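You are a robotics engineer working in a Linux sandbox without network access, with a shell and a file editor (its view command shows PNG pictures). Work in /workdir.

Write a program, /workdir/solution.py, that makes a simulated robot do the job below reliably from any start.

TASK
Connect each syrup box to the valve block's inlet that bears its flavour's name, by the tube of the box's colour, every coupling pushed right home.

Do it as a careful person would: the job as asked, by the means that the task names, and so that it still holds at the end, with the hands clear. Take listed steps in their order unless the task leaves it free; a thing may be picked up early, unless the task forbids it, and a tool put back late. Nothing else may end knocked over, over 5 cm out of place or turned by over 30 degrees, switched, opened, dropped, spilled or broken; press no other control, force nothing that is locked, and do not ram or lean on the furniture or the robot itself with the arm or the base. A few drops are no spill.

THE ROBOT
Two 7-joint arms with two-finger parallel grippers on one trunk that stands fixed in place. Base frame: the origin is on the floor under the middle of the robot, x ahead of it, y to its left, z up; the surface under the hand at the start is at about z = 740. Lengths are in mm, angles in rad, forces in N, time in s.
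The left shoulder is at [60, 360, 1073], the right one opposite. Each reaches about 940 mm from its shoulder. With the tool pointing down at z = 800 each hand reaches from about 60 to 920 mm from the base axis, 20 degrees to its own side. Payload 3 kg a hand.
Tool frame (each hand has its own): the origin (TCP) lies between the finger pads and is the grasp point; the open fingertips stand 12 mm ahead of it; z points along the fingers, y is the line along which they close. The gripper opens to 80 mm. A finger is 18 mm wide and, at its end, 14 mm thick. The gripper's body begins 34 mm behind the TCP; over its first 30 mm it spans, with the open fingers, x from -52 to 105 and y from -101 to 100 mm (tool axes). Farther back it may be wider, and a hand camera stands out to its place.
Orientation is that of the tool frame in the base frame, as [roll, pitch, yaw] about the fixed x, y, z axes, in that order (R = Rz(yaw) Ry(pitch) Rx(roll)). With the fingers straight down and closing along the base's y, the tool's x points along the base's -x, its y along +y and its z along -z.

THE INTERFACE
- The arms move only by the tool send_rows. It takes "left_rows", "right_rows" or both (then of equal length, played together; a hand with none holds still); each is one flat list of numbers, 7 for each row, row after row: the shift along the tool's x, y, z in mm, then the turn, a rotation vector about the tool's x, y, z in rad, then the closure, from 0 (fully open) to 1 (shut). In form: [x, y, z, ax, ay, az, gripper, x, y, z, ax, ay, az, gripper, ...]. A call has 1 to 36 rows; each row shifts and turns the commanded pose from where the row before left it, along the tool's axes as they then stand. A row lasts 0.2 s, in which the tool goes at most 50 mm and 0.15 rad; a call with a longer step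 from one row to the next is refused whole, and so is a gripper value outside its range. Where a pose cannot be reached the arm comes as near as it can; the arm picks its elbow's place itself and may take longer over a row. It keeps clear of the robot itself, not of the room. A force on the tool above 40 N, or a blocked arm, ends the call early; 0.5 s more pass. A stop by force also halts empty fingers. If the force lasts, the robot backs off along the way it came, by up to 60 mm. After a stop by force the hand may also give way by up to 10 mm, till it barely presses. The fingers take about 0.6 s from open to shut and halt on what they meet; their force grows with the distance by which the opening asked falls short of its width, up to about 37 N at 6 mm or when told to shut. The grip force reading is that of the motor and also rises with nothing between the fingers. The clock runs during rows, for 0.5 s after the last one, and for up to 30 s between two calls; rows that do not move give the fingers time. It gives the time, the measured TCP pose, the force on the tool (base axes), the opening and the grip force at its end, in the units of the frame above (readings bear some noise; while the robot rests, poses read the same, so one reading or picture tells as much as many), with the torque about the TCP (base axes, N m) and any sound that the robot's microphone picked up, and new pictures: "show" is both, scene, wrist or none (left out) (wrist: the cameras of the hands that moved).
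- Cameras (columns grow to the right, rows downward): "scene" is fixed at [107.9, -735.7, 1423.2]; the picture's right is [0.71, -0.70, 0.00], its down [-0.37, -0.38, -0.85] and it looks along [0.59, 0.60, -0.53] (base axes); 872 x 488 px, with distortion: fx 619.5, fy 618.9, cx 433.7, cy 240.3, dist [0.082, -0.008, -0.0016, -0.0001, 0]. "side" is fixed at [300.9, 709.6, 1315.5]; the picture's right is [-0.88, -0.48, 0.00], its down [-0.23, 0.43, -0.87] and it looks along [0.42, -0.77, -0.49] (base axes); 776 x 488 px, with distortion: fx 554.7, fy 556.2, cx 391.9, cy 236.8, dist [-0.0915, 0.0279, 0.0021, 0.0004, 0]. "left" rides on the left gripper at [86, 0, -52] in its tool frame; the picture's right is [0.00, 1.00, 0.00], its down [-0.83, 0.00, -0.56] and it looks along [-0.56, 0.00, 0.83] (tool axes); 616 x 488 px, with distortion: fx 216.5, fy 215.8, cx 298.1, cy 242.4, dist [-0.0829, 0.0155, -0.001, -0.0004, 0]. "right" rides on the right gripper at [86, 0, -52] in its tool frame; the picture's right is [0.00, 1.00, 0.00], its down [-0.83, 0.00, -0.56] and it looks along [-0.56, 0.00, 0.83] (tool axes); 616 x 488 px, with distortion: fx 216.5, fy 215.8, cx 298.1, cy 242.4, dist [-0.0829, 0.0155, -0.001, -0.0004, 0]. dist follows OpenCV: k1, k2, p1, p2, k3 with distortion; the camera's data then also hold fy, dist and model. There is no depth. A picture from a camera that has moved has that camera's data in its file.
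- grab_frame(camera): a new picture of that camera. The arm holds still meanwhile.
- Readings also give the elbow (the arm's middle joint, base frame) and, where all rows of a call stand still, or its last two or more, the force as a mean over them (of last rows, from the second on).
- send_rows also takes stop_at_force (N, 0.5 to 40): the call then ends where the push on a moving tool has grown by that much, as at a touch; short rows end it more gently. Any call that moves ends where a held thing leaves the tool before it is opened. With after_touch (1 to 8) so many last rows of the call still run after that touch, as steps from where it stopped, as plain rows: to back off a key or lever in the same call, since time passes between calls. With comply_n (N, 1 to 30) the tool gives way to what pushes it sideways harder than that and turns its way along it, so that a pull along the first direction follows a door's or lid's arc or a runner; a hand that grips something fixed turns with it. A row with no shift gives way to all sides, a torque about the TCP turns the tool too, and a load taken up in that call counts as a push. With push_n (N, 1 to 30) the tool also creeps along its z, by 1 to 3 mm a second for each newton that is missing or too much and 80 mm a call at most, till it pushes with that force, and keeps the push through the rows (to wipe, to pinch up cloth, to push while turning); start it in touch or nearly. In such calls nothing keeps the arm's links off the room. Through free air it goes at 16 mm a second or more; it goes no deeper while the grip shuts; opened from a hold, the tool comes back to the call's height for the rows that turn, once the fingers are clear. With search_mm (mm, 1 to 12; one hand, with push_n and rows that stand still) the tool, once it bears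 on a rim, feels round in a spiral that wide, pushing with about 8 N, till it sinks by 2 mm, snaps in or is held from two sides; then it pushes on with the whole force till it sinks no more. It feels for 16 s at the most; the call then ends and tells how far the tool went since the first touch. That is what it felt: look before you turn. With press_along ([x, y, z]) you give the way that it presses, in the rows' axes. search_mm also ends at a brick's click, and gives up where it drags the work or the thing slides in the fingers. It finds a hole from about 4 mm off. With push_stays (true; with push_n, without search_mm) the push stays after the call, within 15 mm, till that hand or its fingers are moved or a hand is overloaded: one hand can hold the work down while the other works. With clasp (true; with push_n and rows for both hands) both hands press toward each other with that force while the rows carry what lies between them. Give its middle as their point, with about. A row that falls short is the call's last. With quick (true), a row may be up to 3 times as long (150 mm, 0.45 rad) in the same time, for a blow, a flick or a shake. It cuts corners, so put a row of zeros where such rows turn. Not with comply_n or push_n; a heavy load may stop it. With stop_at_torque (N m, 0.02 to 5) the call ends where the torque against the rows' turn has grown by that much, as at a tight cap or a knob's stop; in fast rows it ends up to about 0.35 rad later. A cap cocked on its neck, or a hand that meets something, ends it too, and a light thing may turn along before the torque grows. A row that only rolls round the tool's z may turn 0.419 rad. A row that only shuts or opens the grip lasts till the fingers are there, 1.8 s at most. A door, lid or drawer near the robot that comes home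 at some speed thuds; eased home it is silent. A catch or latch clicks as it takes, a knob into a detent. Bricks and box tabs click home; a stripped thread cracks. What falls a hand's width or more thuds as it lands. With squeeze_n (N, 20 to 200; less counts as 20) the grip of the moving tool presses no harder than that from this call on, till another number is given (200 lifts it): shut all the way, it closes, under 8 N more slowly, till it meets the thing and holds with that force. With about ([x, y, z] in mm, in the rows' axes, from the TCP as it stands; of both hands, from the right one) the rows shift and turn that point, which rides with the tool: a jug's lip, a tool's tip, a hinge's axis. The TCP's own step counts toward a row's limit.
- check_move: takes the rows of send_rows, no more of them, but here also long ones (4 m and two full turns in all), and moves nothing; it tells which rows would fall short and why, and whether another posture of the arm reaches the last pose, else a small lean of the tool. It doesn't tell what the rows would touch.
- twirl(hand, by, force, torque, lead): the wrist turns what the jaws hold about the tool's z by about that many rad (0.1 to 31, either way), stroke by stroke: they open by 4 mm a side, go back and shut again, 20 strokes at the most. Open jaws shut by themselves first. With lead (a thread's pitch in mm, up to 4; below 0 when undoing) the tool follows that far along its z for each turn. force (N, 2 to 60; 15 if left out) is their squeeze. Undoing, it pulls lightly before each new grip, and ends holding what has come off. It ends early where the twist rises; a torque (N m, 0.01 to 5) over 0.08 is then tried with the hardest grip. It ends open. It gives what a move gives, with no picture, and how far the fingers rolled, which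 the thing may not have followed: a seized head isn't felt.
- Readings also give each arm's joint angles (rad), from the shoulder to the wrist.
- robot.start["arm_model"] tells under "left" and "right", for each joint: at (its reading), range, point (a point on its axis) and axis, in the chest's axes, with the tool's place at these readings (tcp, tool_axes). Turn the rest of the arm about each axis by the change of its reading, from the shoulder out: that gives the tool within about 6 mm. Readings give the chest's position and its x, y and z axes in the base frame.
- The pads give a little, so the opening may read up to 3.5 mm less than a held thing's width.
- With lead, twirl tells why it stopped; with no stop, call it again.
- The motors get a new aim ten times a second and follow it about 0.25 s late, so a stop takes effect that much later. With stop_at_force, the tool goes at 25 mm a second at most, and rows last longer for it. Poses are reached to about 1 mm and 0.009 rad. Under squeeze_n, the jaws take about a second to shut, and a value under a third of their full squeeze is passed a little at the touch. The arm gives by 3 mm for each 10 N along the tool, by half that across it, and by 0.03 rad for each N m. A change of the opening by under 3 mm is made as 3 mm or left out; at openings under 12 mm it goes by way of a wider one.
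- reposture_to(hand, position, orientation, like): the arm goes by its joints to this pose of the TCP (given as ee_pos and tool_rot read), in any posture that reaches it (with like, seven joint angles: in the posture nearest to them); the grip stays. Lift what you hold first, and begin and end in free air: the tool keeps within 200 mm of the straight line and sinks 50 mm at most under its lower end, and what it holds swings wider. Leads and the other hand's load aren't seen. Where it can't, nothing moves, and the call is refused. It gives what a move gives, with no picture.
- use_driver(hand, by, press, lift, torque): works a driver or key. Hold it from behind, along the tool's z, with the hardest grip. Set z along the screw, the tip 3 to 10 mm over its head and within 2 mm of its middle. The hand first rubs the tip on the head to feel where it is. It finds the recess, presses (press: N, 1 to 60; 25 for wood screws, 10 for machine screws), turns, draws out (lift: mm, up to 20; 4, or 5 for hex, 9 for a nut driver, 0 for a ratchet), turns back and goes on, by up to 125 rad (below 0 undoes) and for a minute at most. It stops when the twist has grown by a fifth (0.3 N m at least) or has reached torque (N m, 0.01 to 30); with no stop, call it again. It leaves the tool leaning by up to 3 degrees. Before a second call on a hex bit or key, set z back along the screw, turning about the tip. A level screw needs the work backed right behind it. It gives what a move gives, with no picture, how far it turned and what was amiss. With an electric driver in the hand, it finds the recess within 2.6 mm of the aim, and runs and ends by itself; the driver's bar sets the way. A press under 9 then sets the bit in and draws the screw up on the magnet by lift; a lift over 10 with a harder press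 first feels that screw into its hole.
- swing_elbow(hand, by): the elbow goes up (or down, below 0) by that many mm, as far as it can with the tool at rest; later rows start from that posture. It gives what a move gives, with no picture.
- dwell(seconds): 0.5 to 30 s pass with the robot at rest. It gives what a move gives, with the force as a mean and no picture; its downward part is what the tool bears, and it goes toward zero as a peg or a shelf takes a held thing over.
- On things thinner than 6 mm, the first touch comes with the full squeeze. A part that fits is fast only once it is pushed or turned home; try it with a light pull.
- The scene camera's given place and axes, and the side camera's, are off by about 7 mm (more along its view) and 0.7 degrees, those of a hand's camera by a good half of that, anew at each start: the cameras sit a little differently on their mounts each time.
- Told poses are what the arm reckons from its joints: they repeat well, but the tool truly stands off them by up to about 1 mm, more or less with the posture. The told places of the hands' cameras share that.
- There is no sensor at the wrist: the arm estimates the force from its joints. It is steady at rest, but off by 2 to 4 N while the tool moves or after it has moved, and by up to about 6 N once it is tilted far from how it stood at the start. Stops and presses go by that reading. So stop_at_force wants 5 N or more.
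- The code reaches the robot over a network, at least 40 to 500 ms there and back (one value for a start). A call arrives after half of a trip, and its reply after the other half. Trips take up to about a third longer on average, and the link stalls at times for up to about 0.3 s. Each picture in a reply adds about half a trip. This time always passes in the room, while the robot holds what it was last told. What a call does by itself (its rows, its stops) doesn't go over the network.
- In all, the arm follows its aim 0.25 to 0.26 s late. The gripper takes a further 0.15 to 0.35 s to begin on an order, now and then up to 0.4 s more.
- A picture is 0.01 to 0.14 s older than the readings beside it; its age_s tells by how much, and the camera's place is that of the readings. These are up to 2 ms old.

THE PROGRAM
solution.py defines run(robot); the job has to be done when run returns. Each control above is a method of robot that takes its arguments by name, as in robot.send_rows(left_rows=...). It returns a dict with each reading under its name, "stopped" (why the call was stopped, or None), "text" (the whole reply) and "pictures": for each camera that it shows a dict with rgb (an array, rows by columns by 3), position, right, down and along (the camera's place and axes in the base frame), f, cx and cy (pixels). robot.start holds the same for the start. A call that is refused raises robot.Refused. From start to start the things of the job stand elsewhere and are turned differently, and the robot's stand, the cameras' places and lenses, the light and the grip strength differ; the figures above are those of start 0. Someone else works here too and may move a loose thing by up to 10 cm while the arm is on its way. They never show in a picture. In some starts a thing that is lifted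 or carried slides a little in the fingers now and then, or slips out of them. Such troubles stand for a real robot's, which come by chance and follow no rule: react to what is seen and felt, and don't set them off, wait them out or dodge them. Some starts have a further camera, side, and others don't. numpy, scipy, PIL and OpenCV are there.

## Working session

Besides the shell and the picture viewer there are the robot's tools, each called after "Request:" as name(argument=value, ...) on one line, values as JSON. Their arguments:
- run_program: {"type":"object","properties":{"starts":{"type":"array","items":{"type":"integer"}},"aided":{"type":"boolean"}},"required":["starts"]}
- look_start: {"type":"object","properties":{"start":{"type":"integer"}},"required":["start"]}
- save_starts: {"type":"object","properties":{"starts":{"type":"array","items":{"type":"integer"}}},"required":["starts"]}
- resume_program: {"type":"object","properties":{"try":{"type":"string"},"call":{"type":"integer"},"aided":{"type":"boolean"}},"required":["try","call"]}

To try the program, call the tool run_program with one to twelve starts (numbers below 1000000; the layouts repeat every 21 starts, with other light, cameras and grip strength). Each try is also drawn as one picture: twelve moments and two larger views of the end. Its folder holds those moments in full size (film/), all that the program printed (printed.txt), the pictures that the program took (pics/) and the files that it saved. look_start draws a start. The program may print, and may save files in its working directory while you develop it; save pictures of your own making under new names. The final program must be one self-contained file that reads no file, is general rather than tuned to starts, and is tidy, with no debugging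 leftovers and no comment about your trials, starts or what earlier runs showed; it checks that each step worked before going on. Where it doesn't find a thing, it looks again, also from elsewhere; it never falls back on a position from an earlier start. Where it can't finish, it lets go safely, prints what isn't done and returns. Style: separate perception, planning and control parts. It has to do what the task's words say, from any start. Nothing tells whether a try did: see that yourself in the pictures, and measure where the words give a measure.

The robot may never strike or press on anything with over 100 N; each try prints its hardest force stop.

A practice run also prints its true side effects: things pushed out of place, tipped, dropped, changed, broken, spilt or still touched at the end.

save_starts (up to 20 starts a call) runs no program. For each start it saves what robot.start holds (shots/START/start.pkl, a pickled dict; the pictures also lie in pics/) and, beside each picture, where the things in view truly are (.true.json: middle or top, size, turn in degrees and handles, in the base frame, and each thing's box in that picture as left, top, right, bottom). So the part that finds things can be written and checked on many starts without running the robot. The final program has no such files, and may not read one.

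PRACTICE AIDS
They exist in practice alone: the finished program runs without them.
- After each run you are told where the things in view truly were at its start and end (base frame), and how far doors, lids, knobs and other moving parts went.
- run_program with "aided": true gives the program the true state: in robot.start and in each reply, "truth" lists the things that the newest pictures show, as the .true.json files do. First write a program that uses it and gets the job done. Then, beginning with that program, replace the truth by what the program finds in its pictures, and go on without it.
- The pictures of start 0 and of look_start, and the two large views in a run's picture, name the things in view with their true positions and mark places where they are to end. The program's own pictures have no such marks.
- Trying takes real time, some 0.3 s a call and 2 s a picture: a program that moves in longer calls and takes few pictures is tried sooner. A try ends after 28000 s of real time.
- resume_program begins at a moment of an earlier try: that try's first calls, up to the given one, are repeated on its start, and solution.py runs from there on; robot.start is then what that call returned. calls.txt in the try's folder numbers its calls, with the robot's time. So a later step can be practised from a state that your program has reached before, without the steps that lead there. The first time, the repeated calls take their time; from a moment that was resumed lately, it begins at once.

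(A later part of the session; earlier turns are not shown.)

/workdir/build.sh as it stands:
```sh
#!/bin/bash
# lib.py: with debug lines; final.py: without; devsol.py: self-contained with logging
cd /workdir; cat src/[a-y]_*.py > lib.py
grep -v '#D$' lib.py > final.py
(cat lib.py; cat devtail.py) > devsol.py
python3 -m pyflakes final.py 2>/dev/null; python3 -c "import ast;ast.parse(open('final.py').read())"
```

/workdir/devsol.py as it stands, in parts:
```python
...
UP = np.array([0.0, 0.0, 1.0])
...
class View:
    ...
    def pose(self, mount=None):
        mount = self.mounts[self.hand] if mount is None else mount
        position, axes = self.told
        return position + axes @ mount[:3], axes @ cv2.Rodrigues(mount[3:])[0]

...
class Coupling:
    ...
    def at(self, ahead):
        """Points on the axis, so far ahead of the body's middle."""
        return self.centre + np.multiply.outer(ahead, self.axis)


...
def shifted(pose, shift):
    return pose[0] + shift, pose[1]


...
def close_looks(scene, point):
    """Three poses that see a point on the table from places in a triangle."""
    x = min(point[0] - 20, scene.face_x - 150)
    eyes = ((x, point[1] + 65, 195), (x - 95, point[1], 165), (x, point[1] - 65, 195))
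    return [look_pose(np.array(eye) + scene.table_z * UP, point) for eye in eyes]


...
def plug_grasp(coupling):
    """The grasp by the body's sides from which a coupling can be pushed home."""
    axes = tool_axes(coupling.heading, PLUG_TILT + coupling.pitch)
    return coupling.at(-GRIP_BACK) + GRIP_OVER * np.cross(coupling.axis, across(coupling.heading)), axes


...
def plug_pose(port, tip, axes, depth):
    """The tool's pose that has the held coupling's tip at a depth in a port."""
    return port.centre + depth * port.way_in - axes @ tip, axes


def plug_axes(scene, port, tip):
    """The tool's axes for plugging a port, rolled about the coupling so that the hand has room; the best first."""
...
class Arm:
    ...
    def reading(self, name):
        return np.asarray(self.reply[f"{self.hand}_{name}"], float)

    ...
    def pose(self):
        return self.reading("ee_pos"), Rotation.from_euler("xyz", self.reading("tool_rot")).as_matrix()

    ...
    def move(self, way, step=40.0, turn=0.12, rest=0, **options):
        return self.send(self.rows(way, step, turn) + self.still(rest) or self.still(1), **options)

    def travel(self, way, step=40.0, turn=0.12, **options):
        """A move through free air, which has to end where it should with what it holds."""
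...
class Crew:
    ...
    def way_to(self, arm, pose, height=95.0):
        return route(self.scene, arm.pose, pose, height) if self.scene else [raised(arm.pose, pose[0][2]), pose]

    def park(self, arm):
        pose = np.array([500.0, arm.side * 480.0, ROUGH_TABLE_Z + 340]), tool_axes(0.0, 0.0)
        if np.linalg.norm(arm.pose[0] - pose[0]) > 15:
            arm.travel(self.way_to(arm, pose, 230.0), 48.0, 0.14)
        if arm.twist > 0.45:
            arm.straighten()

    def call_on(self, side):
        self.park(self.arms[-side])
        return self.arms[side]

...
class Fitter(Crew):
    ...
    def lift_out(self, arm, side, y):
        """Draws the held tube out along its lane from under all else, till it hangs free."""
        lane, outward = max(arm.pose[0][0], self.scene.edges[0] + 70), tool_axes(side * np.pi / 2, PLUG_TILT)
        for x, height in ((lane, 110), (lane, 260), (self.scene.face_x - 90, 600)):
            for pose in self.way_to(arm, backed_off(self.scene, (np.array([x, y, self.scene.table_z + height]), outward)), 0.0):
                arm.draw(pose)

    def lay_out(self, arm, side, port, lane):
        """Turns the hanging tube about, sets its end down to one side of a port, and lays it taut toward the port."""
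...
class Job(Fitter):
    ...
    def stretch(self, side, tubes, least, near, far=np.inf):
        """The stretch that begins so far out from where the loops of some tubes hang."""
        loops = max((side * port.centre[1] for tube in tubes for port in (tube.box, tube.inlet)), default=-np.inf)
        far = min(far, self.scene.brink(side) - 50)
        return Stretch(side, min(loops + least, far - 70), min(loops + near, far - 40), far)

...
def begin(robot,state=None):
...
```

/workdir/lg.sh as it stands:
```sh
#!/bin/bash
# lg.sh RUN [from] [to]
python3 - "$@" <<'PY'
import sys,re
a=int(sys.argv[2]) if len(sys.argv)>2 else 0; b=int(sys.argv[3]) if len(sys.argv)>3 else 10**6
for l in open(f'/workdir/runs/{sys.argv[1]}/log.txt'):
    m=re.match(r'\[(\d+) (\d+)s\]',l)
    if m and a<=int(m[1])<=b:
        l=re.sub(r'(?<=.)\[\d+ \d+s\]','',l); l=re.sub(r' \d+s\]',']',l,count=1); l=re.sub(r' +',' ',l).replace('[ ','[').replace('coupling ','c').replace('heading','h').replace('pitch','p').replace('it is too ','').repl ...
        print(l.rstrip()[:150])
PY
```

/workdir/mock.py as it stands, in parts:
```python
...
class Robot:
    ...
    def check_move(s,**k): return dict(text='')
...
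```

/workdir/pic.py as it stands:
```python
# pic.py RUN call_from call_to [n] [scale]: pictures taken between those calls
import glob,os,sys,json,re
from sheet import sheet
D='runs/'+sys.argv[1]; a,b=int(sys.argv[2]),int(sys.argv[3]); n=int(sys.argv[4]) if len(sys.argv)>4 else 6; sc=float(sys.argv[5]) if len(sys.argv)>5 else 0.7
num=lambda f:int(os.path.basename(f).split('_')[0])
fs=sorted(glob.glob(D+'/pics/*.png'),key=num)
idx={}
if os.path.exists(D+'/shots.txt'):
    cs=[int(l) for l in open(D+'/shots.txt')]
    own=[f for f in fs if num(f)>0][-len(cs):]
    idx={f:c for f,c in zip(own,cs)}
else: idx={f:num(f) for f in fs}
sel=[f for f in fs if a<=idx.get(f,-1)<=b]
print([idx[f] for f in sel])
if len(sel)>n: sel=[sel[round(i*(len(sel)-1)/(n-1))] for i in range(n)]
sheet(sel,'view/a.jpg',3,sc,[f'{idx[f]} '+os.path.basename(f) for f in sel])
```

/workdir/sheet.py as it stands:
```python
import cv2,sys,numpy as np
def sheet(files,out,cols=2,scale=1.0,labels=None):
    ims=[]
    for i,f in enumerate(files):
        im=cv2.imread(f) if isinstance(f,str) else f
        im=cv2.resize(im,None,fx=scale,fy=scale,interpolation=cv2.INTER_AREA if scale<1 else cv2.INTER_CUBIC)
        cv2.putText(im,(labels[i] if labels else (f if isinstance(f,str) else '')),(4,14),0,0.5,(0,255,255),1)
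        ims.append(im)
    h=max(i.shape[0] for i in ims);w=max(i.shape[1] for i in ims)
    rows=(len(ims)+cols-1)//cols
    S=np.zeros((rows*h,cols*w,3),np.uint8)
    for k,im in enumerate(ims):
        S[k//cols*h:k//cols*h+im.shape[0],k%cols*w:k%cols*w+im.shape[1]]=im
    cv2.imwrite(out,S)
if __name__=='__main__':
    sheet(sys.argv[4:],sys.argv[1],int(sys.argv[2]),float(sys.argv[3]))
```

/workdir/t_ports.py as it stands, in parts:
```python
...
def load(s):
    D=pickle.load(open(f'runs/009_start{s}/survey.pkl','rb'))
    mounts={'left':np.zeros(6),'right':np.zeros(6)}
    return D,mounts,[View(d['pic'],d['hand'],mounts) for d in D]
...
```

```bash
cd /workdir; cat mock.py | head -80; python3 -c "
import pickle,numpy as np
s=pickle.load(open('shots/0/start.pkl','rb'))
m=s['arm_model']
print(m['left'])
"
```

```text
import sys,pickle,glob
sys.path.insert(0,'/workdir')
import lib,numpy as np
from lib import *
np.set_printoptions(precision=1,suppress=True,linewidth=200)
class Robot:
    class Refused(Exception): pass
    def __init__(s):
        s.start=pickle.load(open('shots/0/start.pkl','rb')); s.r={k:v for k,v in s.start.items()}; s.r.update(stopped=None,text='',pictures={}); s.n=0; s.scene=None; s.trace=[]
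    def send_rows(s,show=None,about=None,**kw):
        s.n+=1; s.r=dict(s.r); s.r['text']=''
        for h in SIDE:
            if h+'_rows' in kw:
                p=np.array(s.r[h+'_ee_pos'],float); R=Rotation.from_euler('xyz',s.r[h+'_tool_rot']).as_matrix()
                rows=np.array(kw[h+'_rows']).reshape(-1,7); assert len(rows)<=36
                for row in rows:
                    assert np.linalg.norm(row[:3])<=50 and np.linalg.norm(row[3:6])<=0.15
                    a=np.zeros(3) if about is None else np.array(about)
                    q=p+R@a+R@row[:3]; R=R@Rotation.from_rotvec(row[3:6]).as_matrix(); p=q-R@a
                    s.trace.append(s.scene.room((p,R)))
                if kw.get('search_mm'): p=p+R@np.array(kw['press_along'])*19
                if about is not None: s.r['text']='snap'
                s.r[h+'_ee_pos']=p; s.r[h+'_tool_rot']=Rotation.from_matrix(R).as_euler('xyz'); s.r[h+'_gripper_width']=max(80*(1-row[6]),15)
        return s.r
    def check_move(s,**k): return dict(text='')
    def reposture_to(s,**k): return s.r
if __name__=='__main__':
  for r in (21,25,40):
    fs=sorted(glob.glob(f'/workdir/runs/027_start{r}/state*.pkl'),key=lambda f:int(f.split('state')[-1][:-4]))
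    rob=Robot(); job=Job(rob); job.scene=rob.scene=s=pickle.load(open(fs[0],'rb'))['scene']
    job.locate=lambda a,p:None
    lib.print=lambda *a,**k:None
    for k in (3,1,4,0):
        t=s.tubes[k]; arm=job.call_on(t.side)
        c=Coupling(k,np.array([690,t.side*(s.brink(t.side)-80),748.]),t.side*np.pi/2)
        n=rob.n; rob.trace=[]
        job.take_to_plug(arm,c); job.lead_to_inlet(arm,t); a=min(rob.trace); rob.trace=[]
        job.unplug(arm,t,t.inlet); job.lead_to_inlet(arm,t); b=min(rob.trace);rob.trace=[]
        job.take_to_plug(arm,t.ends[0]); arm.travel([shifted(arm.pose,80*UP)]); job.plug(arm,t.box); job.park(arm); c2=min(rob.trace)
        job.take_to_plug(arm,c); job.stand_down(arm)
        print(r,k,rob.n-n,round(a),round(b),round(c2))
{'at': [0.2433, 0.23283, 0.07959, 1.57027, -0.01955, 1.33919, 0.32707], 'range': [[-2.86234, 2.86234], [-1.72788, 1.72788], [-2.86234, 2.86234], [0.10472, 3.03687], [-2.86234, 2.86234], [-0.57596, 3.12414], [-3.64774, 2.07694]], 'point': [[60.0, 360.0, 0.0], [60.0, 360.0, 0.0], [130.8, 342.4, 307.5], [206.9, 316.8, 288.5], [579.5, 192.8, 280.6], [579.5, 192.8, 280.6], [662.9, 164.8, 173.6]], 'axis': [[0.0, 0.0, -1.0], [0.2409, 0.9705, 0.0], [-0.224, 0.0556, -0.973], [0.3152, 0.9488, -0.0183], [-0.9223, 0.3108, 0.2295], [0.3195, 0.9476, 0.0007], [-0.0002, -0.0007, 1.0]], 'slides': [False, False, False, False, False, False, False], 'tcp': [662.9, 164.9, 73.6], 'tool_axes': [[-1.0, -0.0018, -0.0002], [-0.0018, 1.0, 0.0007], [0.0002, 0.0007, -1.0]]}
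```

```bash
cd /workdir; python3 pic.py 030_start61 380 420 6 0.6; ls runs/030_start61/film | head -20
```

```text
[383, 386, 399, 400, 401, 402, 403, 407, 408, 409, 410, 411, 415, 416, 417, 418, 419]
00_0s.png
01_48s.png
02_106s.png
03_200s.png
04_319s.png
05_445s.png
06_642s.png
07_803s.png
08_947s.png
09_1101s.png
10_1285s.png
11_1520s.png
```

View /workdir/view/a.jpg

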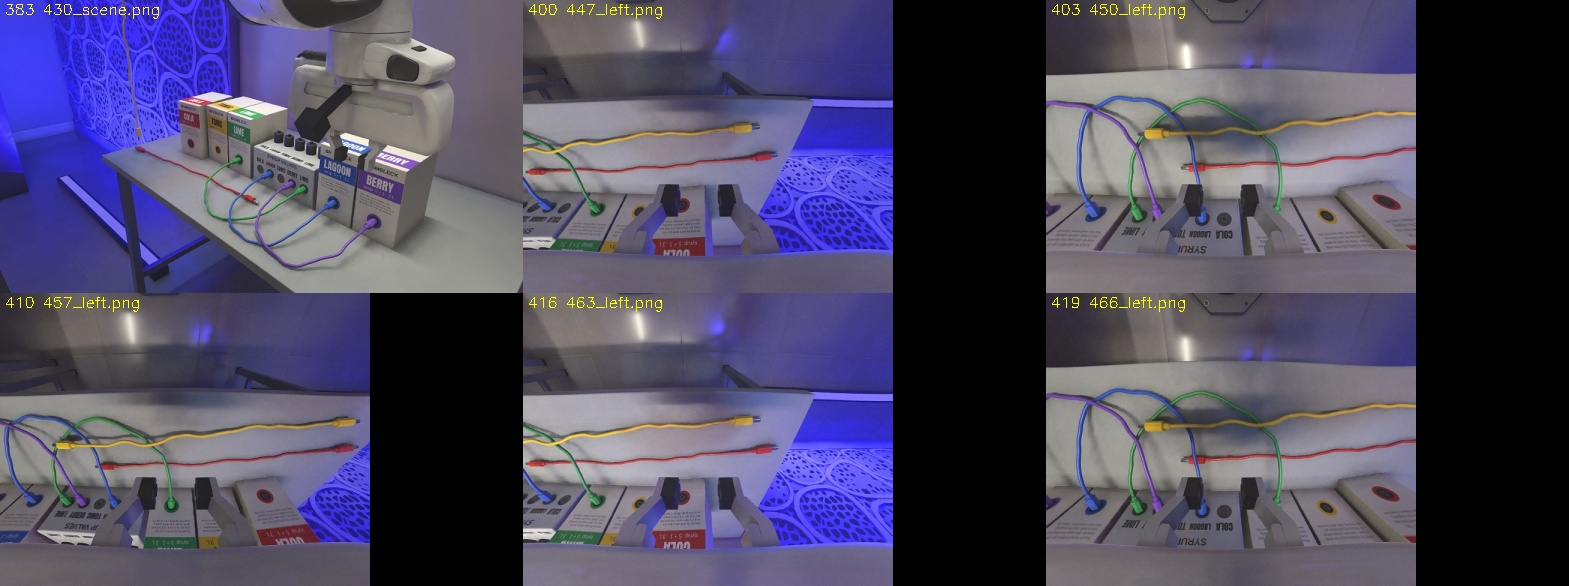

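View /workdir/runs/030_start61/film/09_1101s.png

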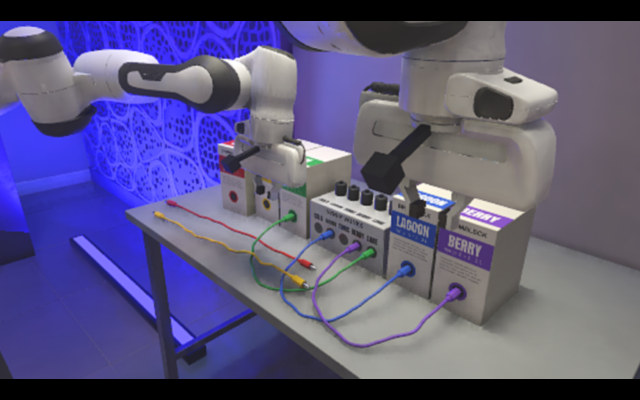

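```bash
cd /workdir; ls runs/030_start9/*.pkl runs/030_start61/*.pkl; cat > exp_tail.py <<'E'

def run(robot):
    import glob
    y0=robot.start['left_ee_pos']
    best=None
    for r in ('030_start9','030_start61'):
        pass
    st=pickle.load(open('/workdir/shots/9/start.pkl','rb'))
    name='030_start9' if np.allclose(st['left_ee_pos'],y0,atol=1) else '030_start61'
    f={'030_start9':'state340.pkl','030_start61':'state366.pkl'}[name]
    spy,job=begin(robot,f'/workdir/runs/{name}/{f}')
    job.spy=lambda a:None
    P=builtins.print
    np.set_printoptions(precision=2)
    P(name,robot.start['chest position'],robot.start['chest axes'])
    t=job.scene.tubes[1]; arm=job.call_on(1)
    def J(s): P(s,arm.pose[0].round(),arm.reading('joint angles'),arm.reading('elbow').round())
    job.park(arm); J('park')
    c=t.outer_end
    for p in close_looks(job.scene,c.centre): arm.travel(job.way_to(arm,p),45,0.14)
    J('looked')
    arm.travel(job.way_to(arm,shifted(plug_grasp(c),40*UP))); J('grasp')
    arm.tip=(c.at(31)-plug_grasp(c)[0])@plug_grasp(c)[1]
    side=1; lane,y,_=arm.pose[0]
    job.lift_out(arm,side,max(y,job.stretch(side,job.scene.looped,100,200).near)); J('lifted')
    job.lay_out(arm,side,t.inlet,lane); J('laid')
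    axes=plug_axes(job.scene,t.inlet,arm.tip)[0]
    way=[plug_pose(t.inlet,arm.tip,axes,d) for d in (-30,28)]
    P(way[0][0],way[1][0])
    rows=arm.rows(way,2000,1.5)
    P(robot.check_move(left_rows=[float(v) for r in rows for v in r])['text'])
    arm.move([shifted(way[0],40*UP)],20,0.08); J('near')
    P(arm.reply['text'][:600])
    rows=arm.rows(way,2000,1.5)
    P(robot.check_move(left_rows=[float(v) for r in rows for v in r])['text'])
E
./build.sh; cat devsol.py exp_tail.py > solution.py
```

```text
runs/030_start61/state123.pkl
runs/030_start61/state167.pkl
runs/030_start61/state233.pkl
runs/030_start61/state236.pkl
runs/030_start61/state24.pkl
runs/030_start61/state270.pkl
runs/030_start61/state297.pkl
runs/030_start61/state334.pkl
runs/030_start61/state362.pkl
runs/030_start61/state366.pkl
runs/030_start9/state167.pkl
runs/030_start9/state211.pkl
runs/030_start9/state24.pkl
runs/030_start9/state255.pkl
runs/030_start9/state258.pkl
runs/030_start9/state292.pkl
runs/030_start9/state336.pkl
runs/030_start9/state340.pkl
```

Request:
run_program(starts=[9,61], aided=true)

```text
start 9: the program ran to its end; ended at 68 s after 18 calls; force stops 0; side effects: none; picture: runs/031_start9/film.png
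truly, at the start (base frame, mm): red tube middle [720.0, 30.0, 744.0]; red coupling middle [717.0, 304.0, 748.0], turned 95.0 degrees; red coupling middle [724.0, -244.0, 748.0], turned 9.0 degrees; yellow tube middle [653.0, -144.0, 744.0]; yellow coupling middle [607.0, 124.0, 748.0], turned 4.0 degrees; yellow coupling middle [657.0, -417.0, 748.0], turned 170.0 degrees; green tube middle [751.0, -108.0, 744.0]; green coupling middle [760.0, 166.0, 748.0], turned 94.0 degrees; green coupling middle [739.0, -382.0, 748.0], turned 7.0 degrees; blue tube middle [703.0, -76.0, 744.0]; blue coupling middle [700.0, 198.0, 748.0], turned 25.0 degrees; blue coupling middle [705.0, -350.0, 748.0], turned 13.0 degrees; purple tube middle [615.0, 48.0, 744.0]; purple coupling middle [660.0, 318.0, 748.0], turned 5.0 degrees; purple coupling middle [602.0, -224.0, 748.0], turned 151.0 degrees; tonic syrup box middle [880.0, 240.0, 840.0], turned -90.0 degrees
truly, at the end (base frame, mm): red tube middle [720.0, 30.0, 744.0]; red coupling middle [717.0, 304.0, 748.0], turned 95.0 degrees; red coupling middle [724.0, -244.0, 748.0], turned 9.0 degrees; yellow tube middle [653.0, -144.0, 744.0]; yellow coupling middle [607.0, 124.0, 748.0], turned 4.0 degrees; yellow coupling middle [657.0, -417.0, 748.0], turned 170.0 degrees; green tube middle [751.0, -108.0, 744.0]; green coupling middle [760.0, 166.0, 748.0], turned 94.0 degrees; green coupling middle [739.0, -382.0, 748.0], turned 7.0 degrees; blue tube middle [703.0, -76.0, 744.0]; blue coupling middle [700.0, 198.0, 748.0], turned 25.0 degrees; blue coupling middle [705.0, -350.0, 748.0], turned 13.0 degrees; purple tube middle [615.0, 48.0, 744.0]; purple coupling middle [660.0, 318.0, 748.0], turned 5.0 degrees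; purple coupling middle [602.0, -224.0, 748.0], turned 151.0 degrees; valve block middle [860.0, -50.0, 818.0], turned -90.0 degrees
030_start9 [-0.0, 0.1, 1073.1] [[1.0, 0.0, 0.0], [0.0, 1.0, 0.0], [0.0, 0.0, 1.0]]
park [ 499.  480. 1080.] [-0.05 -0.29 -0.21  2.36 -0.07  1.07 -0.22] [  46.  376. 1399.]
looked [654. 436. 869.] [ 0.02  0.51 -0.16  1.88  0.07  0.94 -0.17] [ 285.  368. 1310.]
grasp [600. 485. 798.] [ 0.7   0.73 -0.8   2.23 -0.08  0.38  1.67] [ 291.  242. 1271.]
lifted [ 684.  486. 1341.] [ 0.65  0.5  -1.09  1.02 -0.05  1.68  1.22] [ 252.  305. 1331.]
laid [622. -40. 875.] [ 2.84 -0.93 -2.2   1.85 -0.47  0.48 -0.85] [ 348.  381. 1225.]
[720.45 -50.63 801.42] [778.45 -50.72 801.42]
left hand would fall short: row 2, 3 (row 2: joint 1, 2 at its end (1 is at the shoulder); short by 5.0 mm and 0.052 rad; another posture of the arm reaches the last pose)
near [720. -49. 842.] [ 2.86 -1.72 -1.57  1.49 -2.21  1.37  1.25] [ 383.  368. 1025.]
time: 67.5
left_ee_pos: [719.6, -48.7, 841.9]
left_tool_rot: [-3.138, 0.52, 3.128]
left_ft_force: [1.6, 0.4, -0.3]
left_moment: [-0.12, 0.22, 0.4]
left_gripper_width: 25.0
left_grasp_force: 0.0
left_joint angles: [2.859, -1.721, -1.574, 1.494, -2.211, 1.374, 1.25]
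left_elbow: [382.9, 368.0, 1024.9]
right_ee_pos: [500.0, -480.0, 1079.7]
right_tool_rot: [3.141, -0.002, -3.14]
right_ft_force: [-1.3, 1.3, -0.6]
right_moment: [0.03, -0.27, 0.06]
right_gripper_width: 25.5
right_grasp_force: 0.1
right_joint angles: [-0.028, -0.286, -0.223, 2.351, -0.072, 1.073, -0.211]
right_elbow: [47.0, -378.1, 139
left hand would fall short: row 1, 2 (row 1: joint 1, 2 at its end (1 is at the shoulder); short by 31.0 mm and 0.017 rad; another posture of the arm reaches the last pose)

start 61: the program ran to its end; ended at 66 s after 16 calls; force stops 0; side effects: none; picture: runs/031_start61/film.png
truly, at the start (base frame, mm): red tube middle [720.0, -3.0, 744.0]; red coupling middle [716.0, 271.0, 748.0], turned 93.0 degrees; red coupling middle [723.0, -277.0, 748.0], turned 9.0 degrees; yellow tube middle [637.0, 9.0, 744.0]; yellow coupling middle [635.0, 283.0, 748.0], turned 2.0 degrees; yellow coupling middle [636.0, -265.0, 748.0], turned 176.0 degrees; green tube middle [752.0, -85.0, 744.0]; green coupling middle [752.0, 189.0, 748.0], turned 86.0 degrees; green coupling middle [749.0, -359.0, 748.0], turned 9.0 degrees; blue tube middle [689.0, -125.0, 744.0]; blue coupling middle [691.0, 149.0, 748.0], turned 38.0 degrees; blue coupling middle [684.0, -400.0, 748.0], turned 33.0 degrees; purple tube middle [673.0, 40.0, 744.0]; purple coupling middle [679.0, 314.0, 748.0], turned 15.0 degrees; purple coupling middle [654.0, -234.0, 748.0], turned 66.0 degrees; lime syrup box middle [880.0, 80.0, 840.0], turned -90.0 degrees
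truly, at the end (base frame, mm): red tube middle [720.0, -3.0, 744.0]; red coupling middle [716.0, 271.0, 748.0], turned 93.0 degrees; red coupling middle [723.0, -277.0, 748.0], turned 9.0 degrees; yellow tube middle [637.0, 9.0, 744.0]; yellow coupling middle [635.0, 283.0, 748.0], turned 2.0 degrees; yellow coupling middle [636.0, -265.0, 748.0], turned 176.0 degrees; green tube middle [752.0, -85.0, 744.0]; green coupling middle [752.0, 189.0, 748.0], turned 86.0 degrees; green coupling middle [749.0, -359.0, 748.0], turned 9.0 degrees; blue tube middle [689.0, -125.0, 744.0]; blue coupling middle [691.0, 149.0, 748.0], turned 38.0 degrees; blue coupling middle [684.0, -400.0, 748.0], turned 33.0 degrees; purple tube middle [673.0, 40.0, 744.0]; purple coupling middle [679.0, 314.0, 748.0], turned 15.0 degrees; purple coupling middle [654.0, -234.0, 748.0], turned 66.0 degrees; valve block middle [860.0, -100.0, 818.0], turned -90.0 degrees
030_start61 [0.0, 0.0, 1073.1] [[1.0, 0.0, 0.0], [0.0, 1.0, 0.0], [0.0, 0.0, 1.0]]
park [ 501.  480. 1080.] [ 0.06 -0.29 -0.3   2.35 -0.1   1.07 -0.19] [  46.  386. 1398.]
looked [669. 392. 870.] [ 0.18  0.55 -0.25  1.83  0.14  0.96 -0.14] [ 292.  339. 1302.]
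grasp [615. 444. 796.] [ 0.8   0.79 -0.82  2.13  0.07  0.53  1.73] [ 288.  213. 1256.]
lifted [ 671.  444. 1339.] [ 0.84  0.48 -1.21  1.11 -0.05  1.68  1.27] [ 233.  283. 1339.]
laid [616. -86. 874.] [ 2.84 -1.12 -2.07  1.74 -0.81  0.59 -0.6 ] [ 369.  380. 1176.]
[720.32 -99.42 800.67] [778.32 -99.49 800.67]
left hand would fall short: row 2, 3 (row 2: joint 1, 2 at its end (1 is at the shoulder); short by 38.0 mm and 0.454 rad; another posture of the arm reaches the last pose)
near [691. -94. 849.] [ 2.86 -1.72 -1.59  1.53 -2.12  1.2   0.89] [ 383.  369. 1024.]
time: 65.5
left_ee_pos: [690.8, -94.3, 849.3]
left_tool_rot: [3.136, 0.522, 2.702]
left_ft_force: [0.9, -0.4, -1.4]
left_moment: [-0.07, -0.01, 0.12]
left_gripper_width: 25.2
left_grasp_force: 0.1
left_joint angles: [2.857, -1.721, -1.592, 1.527, -2.121, 1.199, 0.89]
left_elbow: [382.9, 369.0, 1023.8]
left hand out of reach, approached as far as the arm can: row 15 (row 15: joint 1, 2 at its end (1 is at the shoulder); short by 4.0 mm and 0.035 rad)
right_ee_pos: [500.0, -480.1, 1080.1]
right_tool_rot: [-3.14, -0.002, -3.14]
right_ft_force: [0.9, -0.3, -1.2]
right_moment: [-0.07, 0.23, 0.04]
r
left hand would fall short: row 1, 2 (row 1: joint 1, 2 at its end (1 is at the shoulder); short by 57.0 mm and 0.436 rad; another posture of the arm reaches the last pose)
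```

```bash
cd /workdir; ./lg.sh 030_start12 0 200 | head -70
```

```text
[24] saved
[24] [796.3 -49.3 793.1] [538.3 587.9 -609.5] [2, 2, 2, 2, 2]
[24] == tube 2
[29] c1 at [587.9 169 749.1], h 102 p 0: None
[32] -> [616 508] False by [-90 0]
[38] grip [0.5 0 -1.4] [-0.2 1.5 4.7] 28.0
[46] c1 at [616.2 507.9 749.1], h 87 p 0: None
[50] MISHAP the cis not where it was expected
[64] == tube 2
[67] c4 at [575.1 -26.6 749.1], h -99 p 0: None
[70] -> [616 -529] False by [90 0]
[74] grip [0 0.1 -1.5] [1.3 -0.4 0.5] 28.0
[83] c4 at [615.6 -528.4 749.1], h -88 p 0: None
[87] c1 at [601.5 480.1 749.1], h 89 p 0: None
[91] c3 at [714.6 -278.1 749.1], h -99 p 0: near the row
[94] -> [706 -529] False by [90 0]
[101] grip [0.5 0 -1.2] [1.4 -1.3 2.7] 28.0
[109] c3 at [705.8 -528.8 749.1], h -90 p 0: no room fingers
[116] c0 at [709 181.4 749.1], h 86 p 0: near the row
[119] -> [664 508] False by [-90 0]
[124] grip [0.9 -0.4 -1.2] [1.7 -0.2 1.3] 28.0
[133] c0 at [663.7 508.4 749.1], h 93 p 0: None
[136] c1 at [601.5 479.7 749.1], h 88 p 0: None
[140] c3 at [704.7 -527.4 749.1], h -91 p 0: no room fingers
[143] c4 at [615.4 -528.5 749.1], h -88 p 0: None
[143] saved
[147] MISHAP the cis not where it was expected
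[160] == tube 2
[164] c1 at [601.7 480.2 749.1], h 89 p 0: None
[168] c4 at [615.4 -528.6 749.1], h -88 p 0: None
[172] c0 at [663.9 509 749.1], h 93 p 0: None
[176] c3 at [704.6 -528 749.1], h -92 p 0: no room fingers
[176] saved
[180] c2 at [736.2 -80.4 749.1], h 80 p 0: near the row
[181] -> [676 -65] False by [-90 10]
[185] grip [-0.5 -0.2 -1.2] [0.8 1.4 1.5] 28.0
[192] MISHAP the left arm fell short
```

```bash
cd /workdir; ./lg.sh 030_start17 0 130 | head -50
```

```text
[24] saved
[24] [794.7 -99.7 792.6] [538.7 538.4 -659.6] [2, 2, 2, 2, 2]
[24] == tube 2
[29] c1 at [645.7 102.9 748.6], h 85 p 0: no room fingers
[32] -> [647 458] False by [-90 0]
[36] grip [0.5 -0.5 -1.3] [-0.7 0.3 -0.2] 28.2
[44] c1 at [647.1 459.7 748.6], h 89 p 0: None
[48] c4 at [684.9 -263.5 748.6], h -82 p 0: no room fingers
[51] -> [683 -580] False by [90 0]
[55] STOP stopped in row 1 (right hand): the held thing left the tool; the commanded pose is now the measured one
[55] grip [0.3 0.4 -0.7] [1.3 0.4 0.8] 28.1
[58] hauling it to [683 -495] from [673.7 -179.3 748.1] [-87 0 0] True
[61] grip [0.1 0.4 -0.3] [0.7 -0.4 0.8] 5.3
[70] c4 at [687 -581 748.6], h -88 p 0: None
[73] MISHAP the cis not where it was expected
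[87] == tube 2
[90] c4 at [687.1 -581 748.6], h -88 p 0: None
[94] c1 at [647.3 459.3 748.6], h 88 p 0: None
[98] MISHAP the cis not where it was expected
[113] == tube 2
[117] c1 at [647.3 459.2 748.6], h 88 p 0: None
[122] c4 at [687 -581 748.6], h -89 p 0: None
[126] MISHAP the cis not where it was expected
```

```bash
cd /workdir; python3 pic.py 030_start17 66 73 6 0.8; cat runs/030_start17/printed.txt | head -5; python3 - <<'E'
import pickle,lib,sys,numpy as np
np.set_printoptions(precision=0,suppress=True)
for r in ('030_start17','030_start12'):
    s=pickle.load(open(f'runs/{r}/state24.pkl','rb'))['scene']
    print(r,[[(e.centre.round().tolist(),round(e.misfit,2)) for e in t.ends] for t in s.tubes])
E
python3 - <<'E'
import json
for s in (17,12):
    t=json.load(open(f'/workdir/shots/{s}/pics/000_scene.true.json'))
    print(s,[(x['name'][0],[round(v) for v in x['centre']]) for x in (t if isinstance(t,list) else t['things']) if 'coupling' in x['name']])
E
```

```text
[68, 69, 70, 71, 72, 73]
[73] MISHAP the coupling is not where it was expected
[98] MISHAP the coupling is not where it was expected
[126] MISHAP the coupling is not where it was expected
[152] MISHAP the coupling is not where it was expected
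[180] MISHAP the coupling is not where it was expected
030_start17 [[([741.0, 312.0, 749.0], 0.09), ([731.0, -228.0, 749.0], 0.09)], [([597.0, -435.0, 749.0], 0.09), ([645.0, 103.0, 749.0], 0.1)], [([744.0, -416.0, 749.0], 0.08), ([764.0, 124.0, 749.0], 0.1)], [([689.0, 183.0, 749.0], 0.12), ([664.0, -358.0, 749.0], 0.13)], [([685.0, -265.0, 749.0], 0.1), ([658.0, 276.0, 749.0], 0.13)]]
030_start12 [[([724.0, 358.0, 749.0], 0.08), ([764.0, -176.0, 752.0], 0.13)], [([654.0, -368.0, 749.0], 0.1), ([587.0, 169.0, 749.0], 0.11)], [([751.0, -373.0, 749.0], 0.09), ([778.0, 166.0, 751.0], 0.11)], [([758.0, 262.0, 749.0], 0.09), ([717.0, -279.0, 749.0], 0.09)], [([632.0, -255.0, 749.0], 0.09), ([700.0, 284.0, 749.0], 0.15)]]
17 [('r', [741, 316, 748]), ('r', [731, -232, 748]), ('y', [646, 107, 748]), ('y', [597, -439, 748]), ('g', [765, 127, 748]), ('g', [744, -420, 748]), ('b', [689, 185, 748]), ('b', [664, -362, 748]), ('p', [659, 279, 748]), ('p', [686, -268, 748])]
12 [('r', [722, 359, 748]), ('r', [765, -180, 749]), ('y', [586, 171, 748]), ('y', [654, -372, 748]), ('g', [777, 169, 749]), ('g', [750, -377, 748]), ('b', [755, 263, 748]), ('b', [715, -283, 748]), ('p', [698, 284, 748]), ('p', [630, -258, 749])]
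```

View /workdir/view/a.jpg

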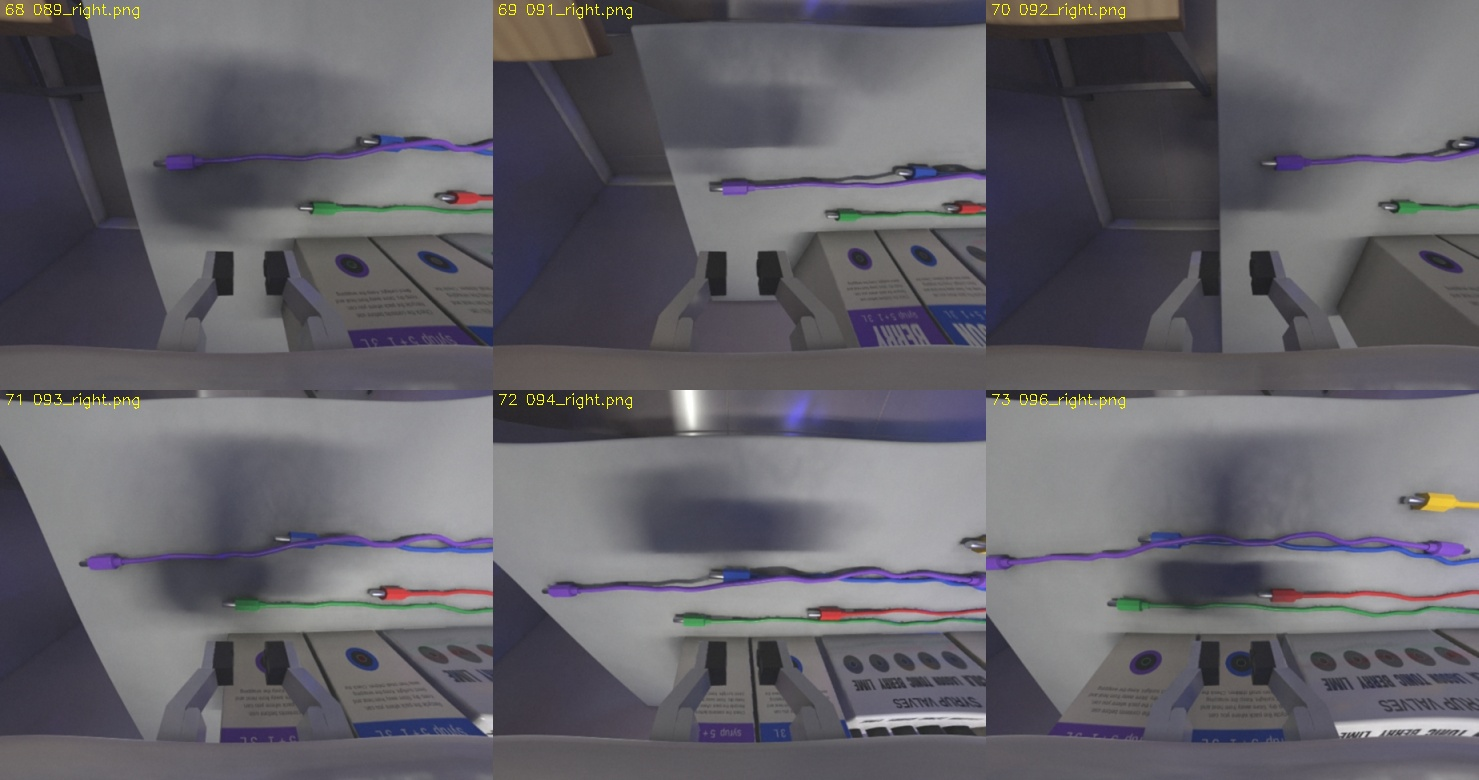

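```bash
cd /workdir; python3 pic.py 030_start12 144 181 6 0.8; ./lg.sh 030_start5 0 140 | head -50
```

```text
[145, 146, 147, 150, 151, 152, 153, 154, 156, 157, 158, 159, 160, 162, 163, 164, 166, 167, 168, 170, 171, 172, 174, 175, 176, 178, 179, 180]
[24] saved
[24] [794.9 -48.6 793 ] [540.9 589.3 -607.6] [2, 2, 2, 2, 1]
[24] == tube 2
[29] c1 at [620.5 178.4 749 ], h 87 p 0: None
[32] -> [625 509] False by [-90 0]
[36] grip [0.3 0.1 -1.6] [0 -0.6 2.8] 28.2
[44] c1 at [626 510.5 749 ], h 88 p 0: None
[48] c3 at [672.3 -336.6 749 ], h -99 p 0: None
[51] -> [673 -528] False by [90 0]
[58] grip [-0 -0 -1.4] [1.3 0.5 3.2] 27.9
[66] c3 at [672.7 -525.8 749 ], h -88 p 0: None
[70] c0 at [705.5 292 749 ], h 100 p 0: near the row
[73] -> [691 509] False by [-90 0]
[80] grip [-0.4 -0.2 -1.7] [-0.2 0.5 2 ] 28.2
[81] THUD
[82] THUD
[88] c0 at [690.3 510.3 749 ], h 91 p 0: None
[90] MISHAP the right arm fell short
[93] MISHAP the right arm fell short
[105] == tube 2
[109] c1 at [626.1 511 749 ], h 88 p 0: None
[112] c0 at [690.3 510.4 749 ], h 91 p 0: None
[116] c3 at [673 -525.9 749 ], h -88 p 0: None
[116] saved
[120] c2 at [754.4 198.5 749 ], h 87 p 0: near the row
[121] -> [661 199] False by [-90 20]
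[127] grip [0.2 0.6 -1.3] [-0.5 1.2 3.4] 28.2
[135] c2 at [656.9 200.2 749 ], h 102 p 0: None
```

View /workdir/view/a.jpg

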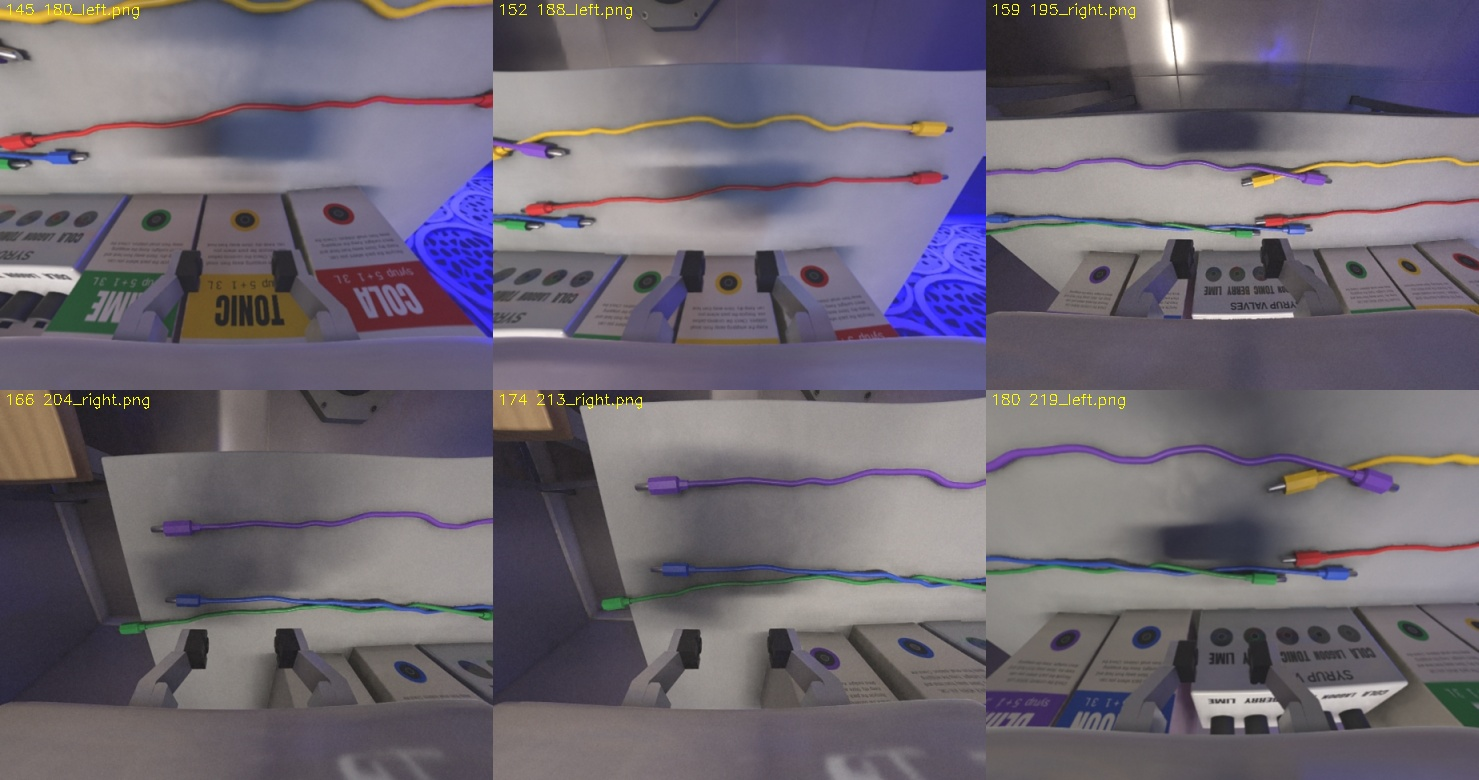

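```bash
cd /workdir; ./lg.sh 030_start52 0 330 | grep -v "grip\|rolls\|port off" | head -70
```

```text
[24] saved
[24] [794.9 -49.3 792.5] [536.9 588.6 -609.6] [2, 2, 2, 2, 2]
[24] == tube 2
[29] c1 at [571.5 249.9 748.5], h 96 p 0: None
[32] -> [615 509] False by [-90 0]
[44] c1 at [614.6 510.3 748.5], h 86 p 0: None
[48] c3 at [710.5 -280.3 748.5], h -80 p 0: near the row
[51] -> [705 -530] False by [90 0]
[64] c3 at [704.4 -529.3 748.5], h -88 p 0: no room fingers
[67] MISHAP the cis not where it was expected
[81] == tube 2
[85] c1 at [614.8 510.2 748.5], h 86 p 0: None
[89] c3 at [704.8 -529.3 748.5], h -89 p 0: no room fingers
[92] c4 at [678.7 -475.3 748.5], h -96 p 0: no room fingers
[96] c0 at [722.8 328.9 748.5], h 90 p 0: near the row
[99] -> [675 509] False by [-90 0]
[111] c0 at [675.8 510 748.5], h 93 p 0: None
[115] c3 at [705 -529.4 748.5], h -88 p 0: no room fingers
[118] c4 at [678.9 -475 748.5], h -96 p 0: no room fingers
[118] saved
[123] c2 at [767 178 748.5], h 85 p 0: near the row
[124] -> [645 238] False by [-90 26]
[137] c2 at [641.8 239.1 748.5], h 107 p 0: None
[157] found 11.1 off [0 -1.3 -0.5] 11.9/-7 14.9/-7 16.4/-7! 16.4/-10 16.4/-0 True
[159] saved
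[167] c2 at [755.9 -215.6 748.5], h -55 p 0: near the row
[168] -> [621 -216] False by [90 26]
[184] c2 at [632.6 -219.9 748.5], h -63 p 0: None
[192] THUD
[203] found 10.8 off [-0 0.2 -0 ] 11.8/-9 12.7/-13 14.2/-8 16.6/-11! 16.6/-10 16.6/-1 True
[205] saved
[205] == tube 3
[208] c4 at [679 -475.1 748.5], h -96 p 0: no room fingers
[208] saved
[211] c3 at [703 -529.5 748.5], h -88 p 0: no room fingers
[212] -> [723 -529] False by [90 0]
[225] c3 at [725.2 -528.8 748.5], h -84 p 0: None
[237] THUD
[241] peek [669 -388 1340] r675,513,9 r715,-34,9 y406,267,-731 y566,785,-731 b652,-497,108 b670,-369,592 p316,-457,-731 p616,-127,-731
[244] peek [669 -20 873] r675,513,9 r715,-34,9 y406,267,-731 y566,785,-731 b683,-523,9 b669,-2,124 p316,-457,-731 p616,-127,-731
[256] found 10.4 off [0 -0.5 -0.5] 11.4/-4 13.0/-12 16.4/-5! 16.4/-9 16.4/-2 True
[259] peek [742 -8 844] r675,513,9 r715,-34,9 y406,267,-731 y566,785,-731 b658,-444,9 p316,-457,-731 p616,-127,-731
[259] saved
[264] c3 at [656.8 -440.1 748.5], h -72 p 0: None
[283] found 10.5 off [0 -0.4 0.4] 11.6/-7 12.5/-13 15.4/-5! 16.1/-8 16.1/-3 True
[285] saved
[285] == tube 1
[289] c0 at [675.4 509.9 748.5], h 93 p 0: None
[289] saved
[292] MISHAP the cis not where it was expected
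[306] == tube 1
[306] MISHAP no loose end of the tube is in sight
[321] == tube 1
[321] MISHAP no loose end of the tube is in sight
```

```bash
cd /workdir; ./lg.sh 030_start67 0 440 | grep -v "grip\|rolls\|port off" | head -80
```

```text
[62] saved
[62] [794.6 49.2 792.3] [542.6 686 -508.3] [2, 2, 2, 2, 2]
[62] == tube 3
[65] c4 at [575 -186.5 748.3], h -98 p 0: None
[68] -> [627 -428] False by [90 0]
[77] the tube caught [622 -411 789] [0.3 -0.1 0.6]
[78] MISHAP the tube slipped out of the fingers
[93] == tube 3
[98] c1 at [590.3 311.9 748.3], h 83 p 0: None
[101] -> [621 606] False by [-90 0]
[116] c1 at [622.6 605.3 748.3], h 87 p 0: None
[123] c4 at [600.5 -219.2 748.3], h -89 p 0: None
[126] -> [627 -428] False by [90 0]
[141] c4 at [627.7 -428.6 748.3], h -90 p 0: None
[145] c0 at [733.2 395.6 748.3], h 88 p 0: near the row
[148] -> [669 621] False by [-90 10]
[162] c0 at [669.6 622.1 748.3], h 95 p 0: None
[165] c2 at [769.5 258.2 748.3], h 87 p 0: near the row
[168] -> [645 606] True by [-90 26]
[187] c2 at [645.2 604.8 748.3], h 99 p 0: None
[190] c1 at [599.4 581 748.3], h 96 p 0: None
[194] c4 at [627.1 -428.1 748.3], h -89 p 0: None
[194] saved
[197] c3 at [721.3 -307.6 748.3], h -84 p 0: near the row
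[198] -> [669 -308] False by [90 0]
[211] c3 at [668.2 -310.6 748.3], h -94 p 0: None
[232] found 10.9 off [0 0.5 -0.4] 12.1/-12 12.5/-11 14.8/-7 16.8/-10! 16.8/-10 16.7/-4 True
[234] saved
[241] c3 at [691.9 223.7 748.3], h 85 p 0: no room fingers
[242] -> [669 239] False by [-90 0]
[255] c3 at [671.4 239.2 748.3], h 83 p 0: None
[277] found 10.9 off [0 0.6 0.4] 11.4/-8 11.8/-11 12.8/-12 16.3/-6! 16.5/-10 16.5/1 True
[279] saved
[279] == tube 2
[282] c1 at [603.4 579.5 748.3], h 92 p 0: None
[285] c0 at [681.2 645.3 748.3], h 93 p 0: None
[285] saved
[288] c2 at [645.3 604.4 748.3], h 99 p 0: None
[304] peek [647 346 1341] r681,661,9 r725,116,9 y604,584,9 y580,37,9 g647,328,592 g646,450,108 p598,115,11 p634,-412,9
[307] peek [649 -24 876] r681,661,9 r725,116,9 y604,584,9 y580,37,9 g649,-43,127 g675,476,9 p598,115,11 p634,-412,9
[318] found 10.9 off [0 0.7 -0.1] 11.8/-9 12.8/-12 14.9/-8 16.8/-10! 16.8/-11 16.8/1 True
[321] peek [742 -33 845] r681,661,9 r725,116,9 y604,584,9 y581,37,9 g654,403,9 p598,116,10 p634,-412,9
[321] saved
[326] c2 at [652 399.2 748.3], h 76 p 0: None
[348] found 10.7 off [0 0.8 -0.3] 11.3/-8 11.7/-15 12.0/-12 12.6/-16 13.4/-16 16.4/-8! 16.4/-8 16.4/-3 True
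[350] saved
[350] == tube 1
[353] c0 at [680.6 656.9 748.3], h 93 p 0: None
[353] saved
[356] c1 at [603.3 579.6 748.3], h 92 p 0: None
[371] peek [637 429 1341] r681,661,9 r725,116,9 y637,411,593 y636,530,104 p618,237,9 p592,-304,9
[374] peek [639 60 875] r681,661,9 r725,116,9 y639,42,130 y622,559,9 p618,237,9 p592,-304,9
[385] found 5.0 off [-0 -5.8 2.2] 5.1/-10 5.1/-7 5.1/-8 False
[402] found 9.3 off [0 4 -3.7] 10.1/-11 10.7/-10 11.9/-10 13.6/-14 15.0/-13 16.5/-14 18.3/-15 False
[402] MISHAP the cdid not snap into the port
[407] THUD
[408] THUD
[419] == tube 1
[419] MISHAP no loose end of the tube is in sight
[433] == tube 1
[433] MISHAP no loose end of the tube is in sight
```

```bash
cd /workdir; python3 pic.py 030_start52 160 237 9 0.75; cp view/a.jpg view/b.jpg; python3 pic.py 030_start67 354 412 9 0.7
```

```text
[162, 163, 164, 165, 166, 167, 169, 182, 183, 184, 186, 206, 207, 208, 209, 210, 211, 213, 223, 224, 225, 227]
[354, 355, 356, 358, 371, 374, 386, 408, 409, 410, 411, 412]
```

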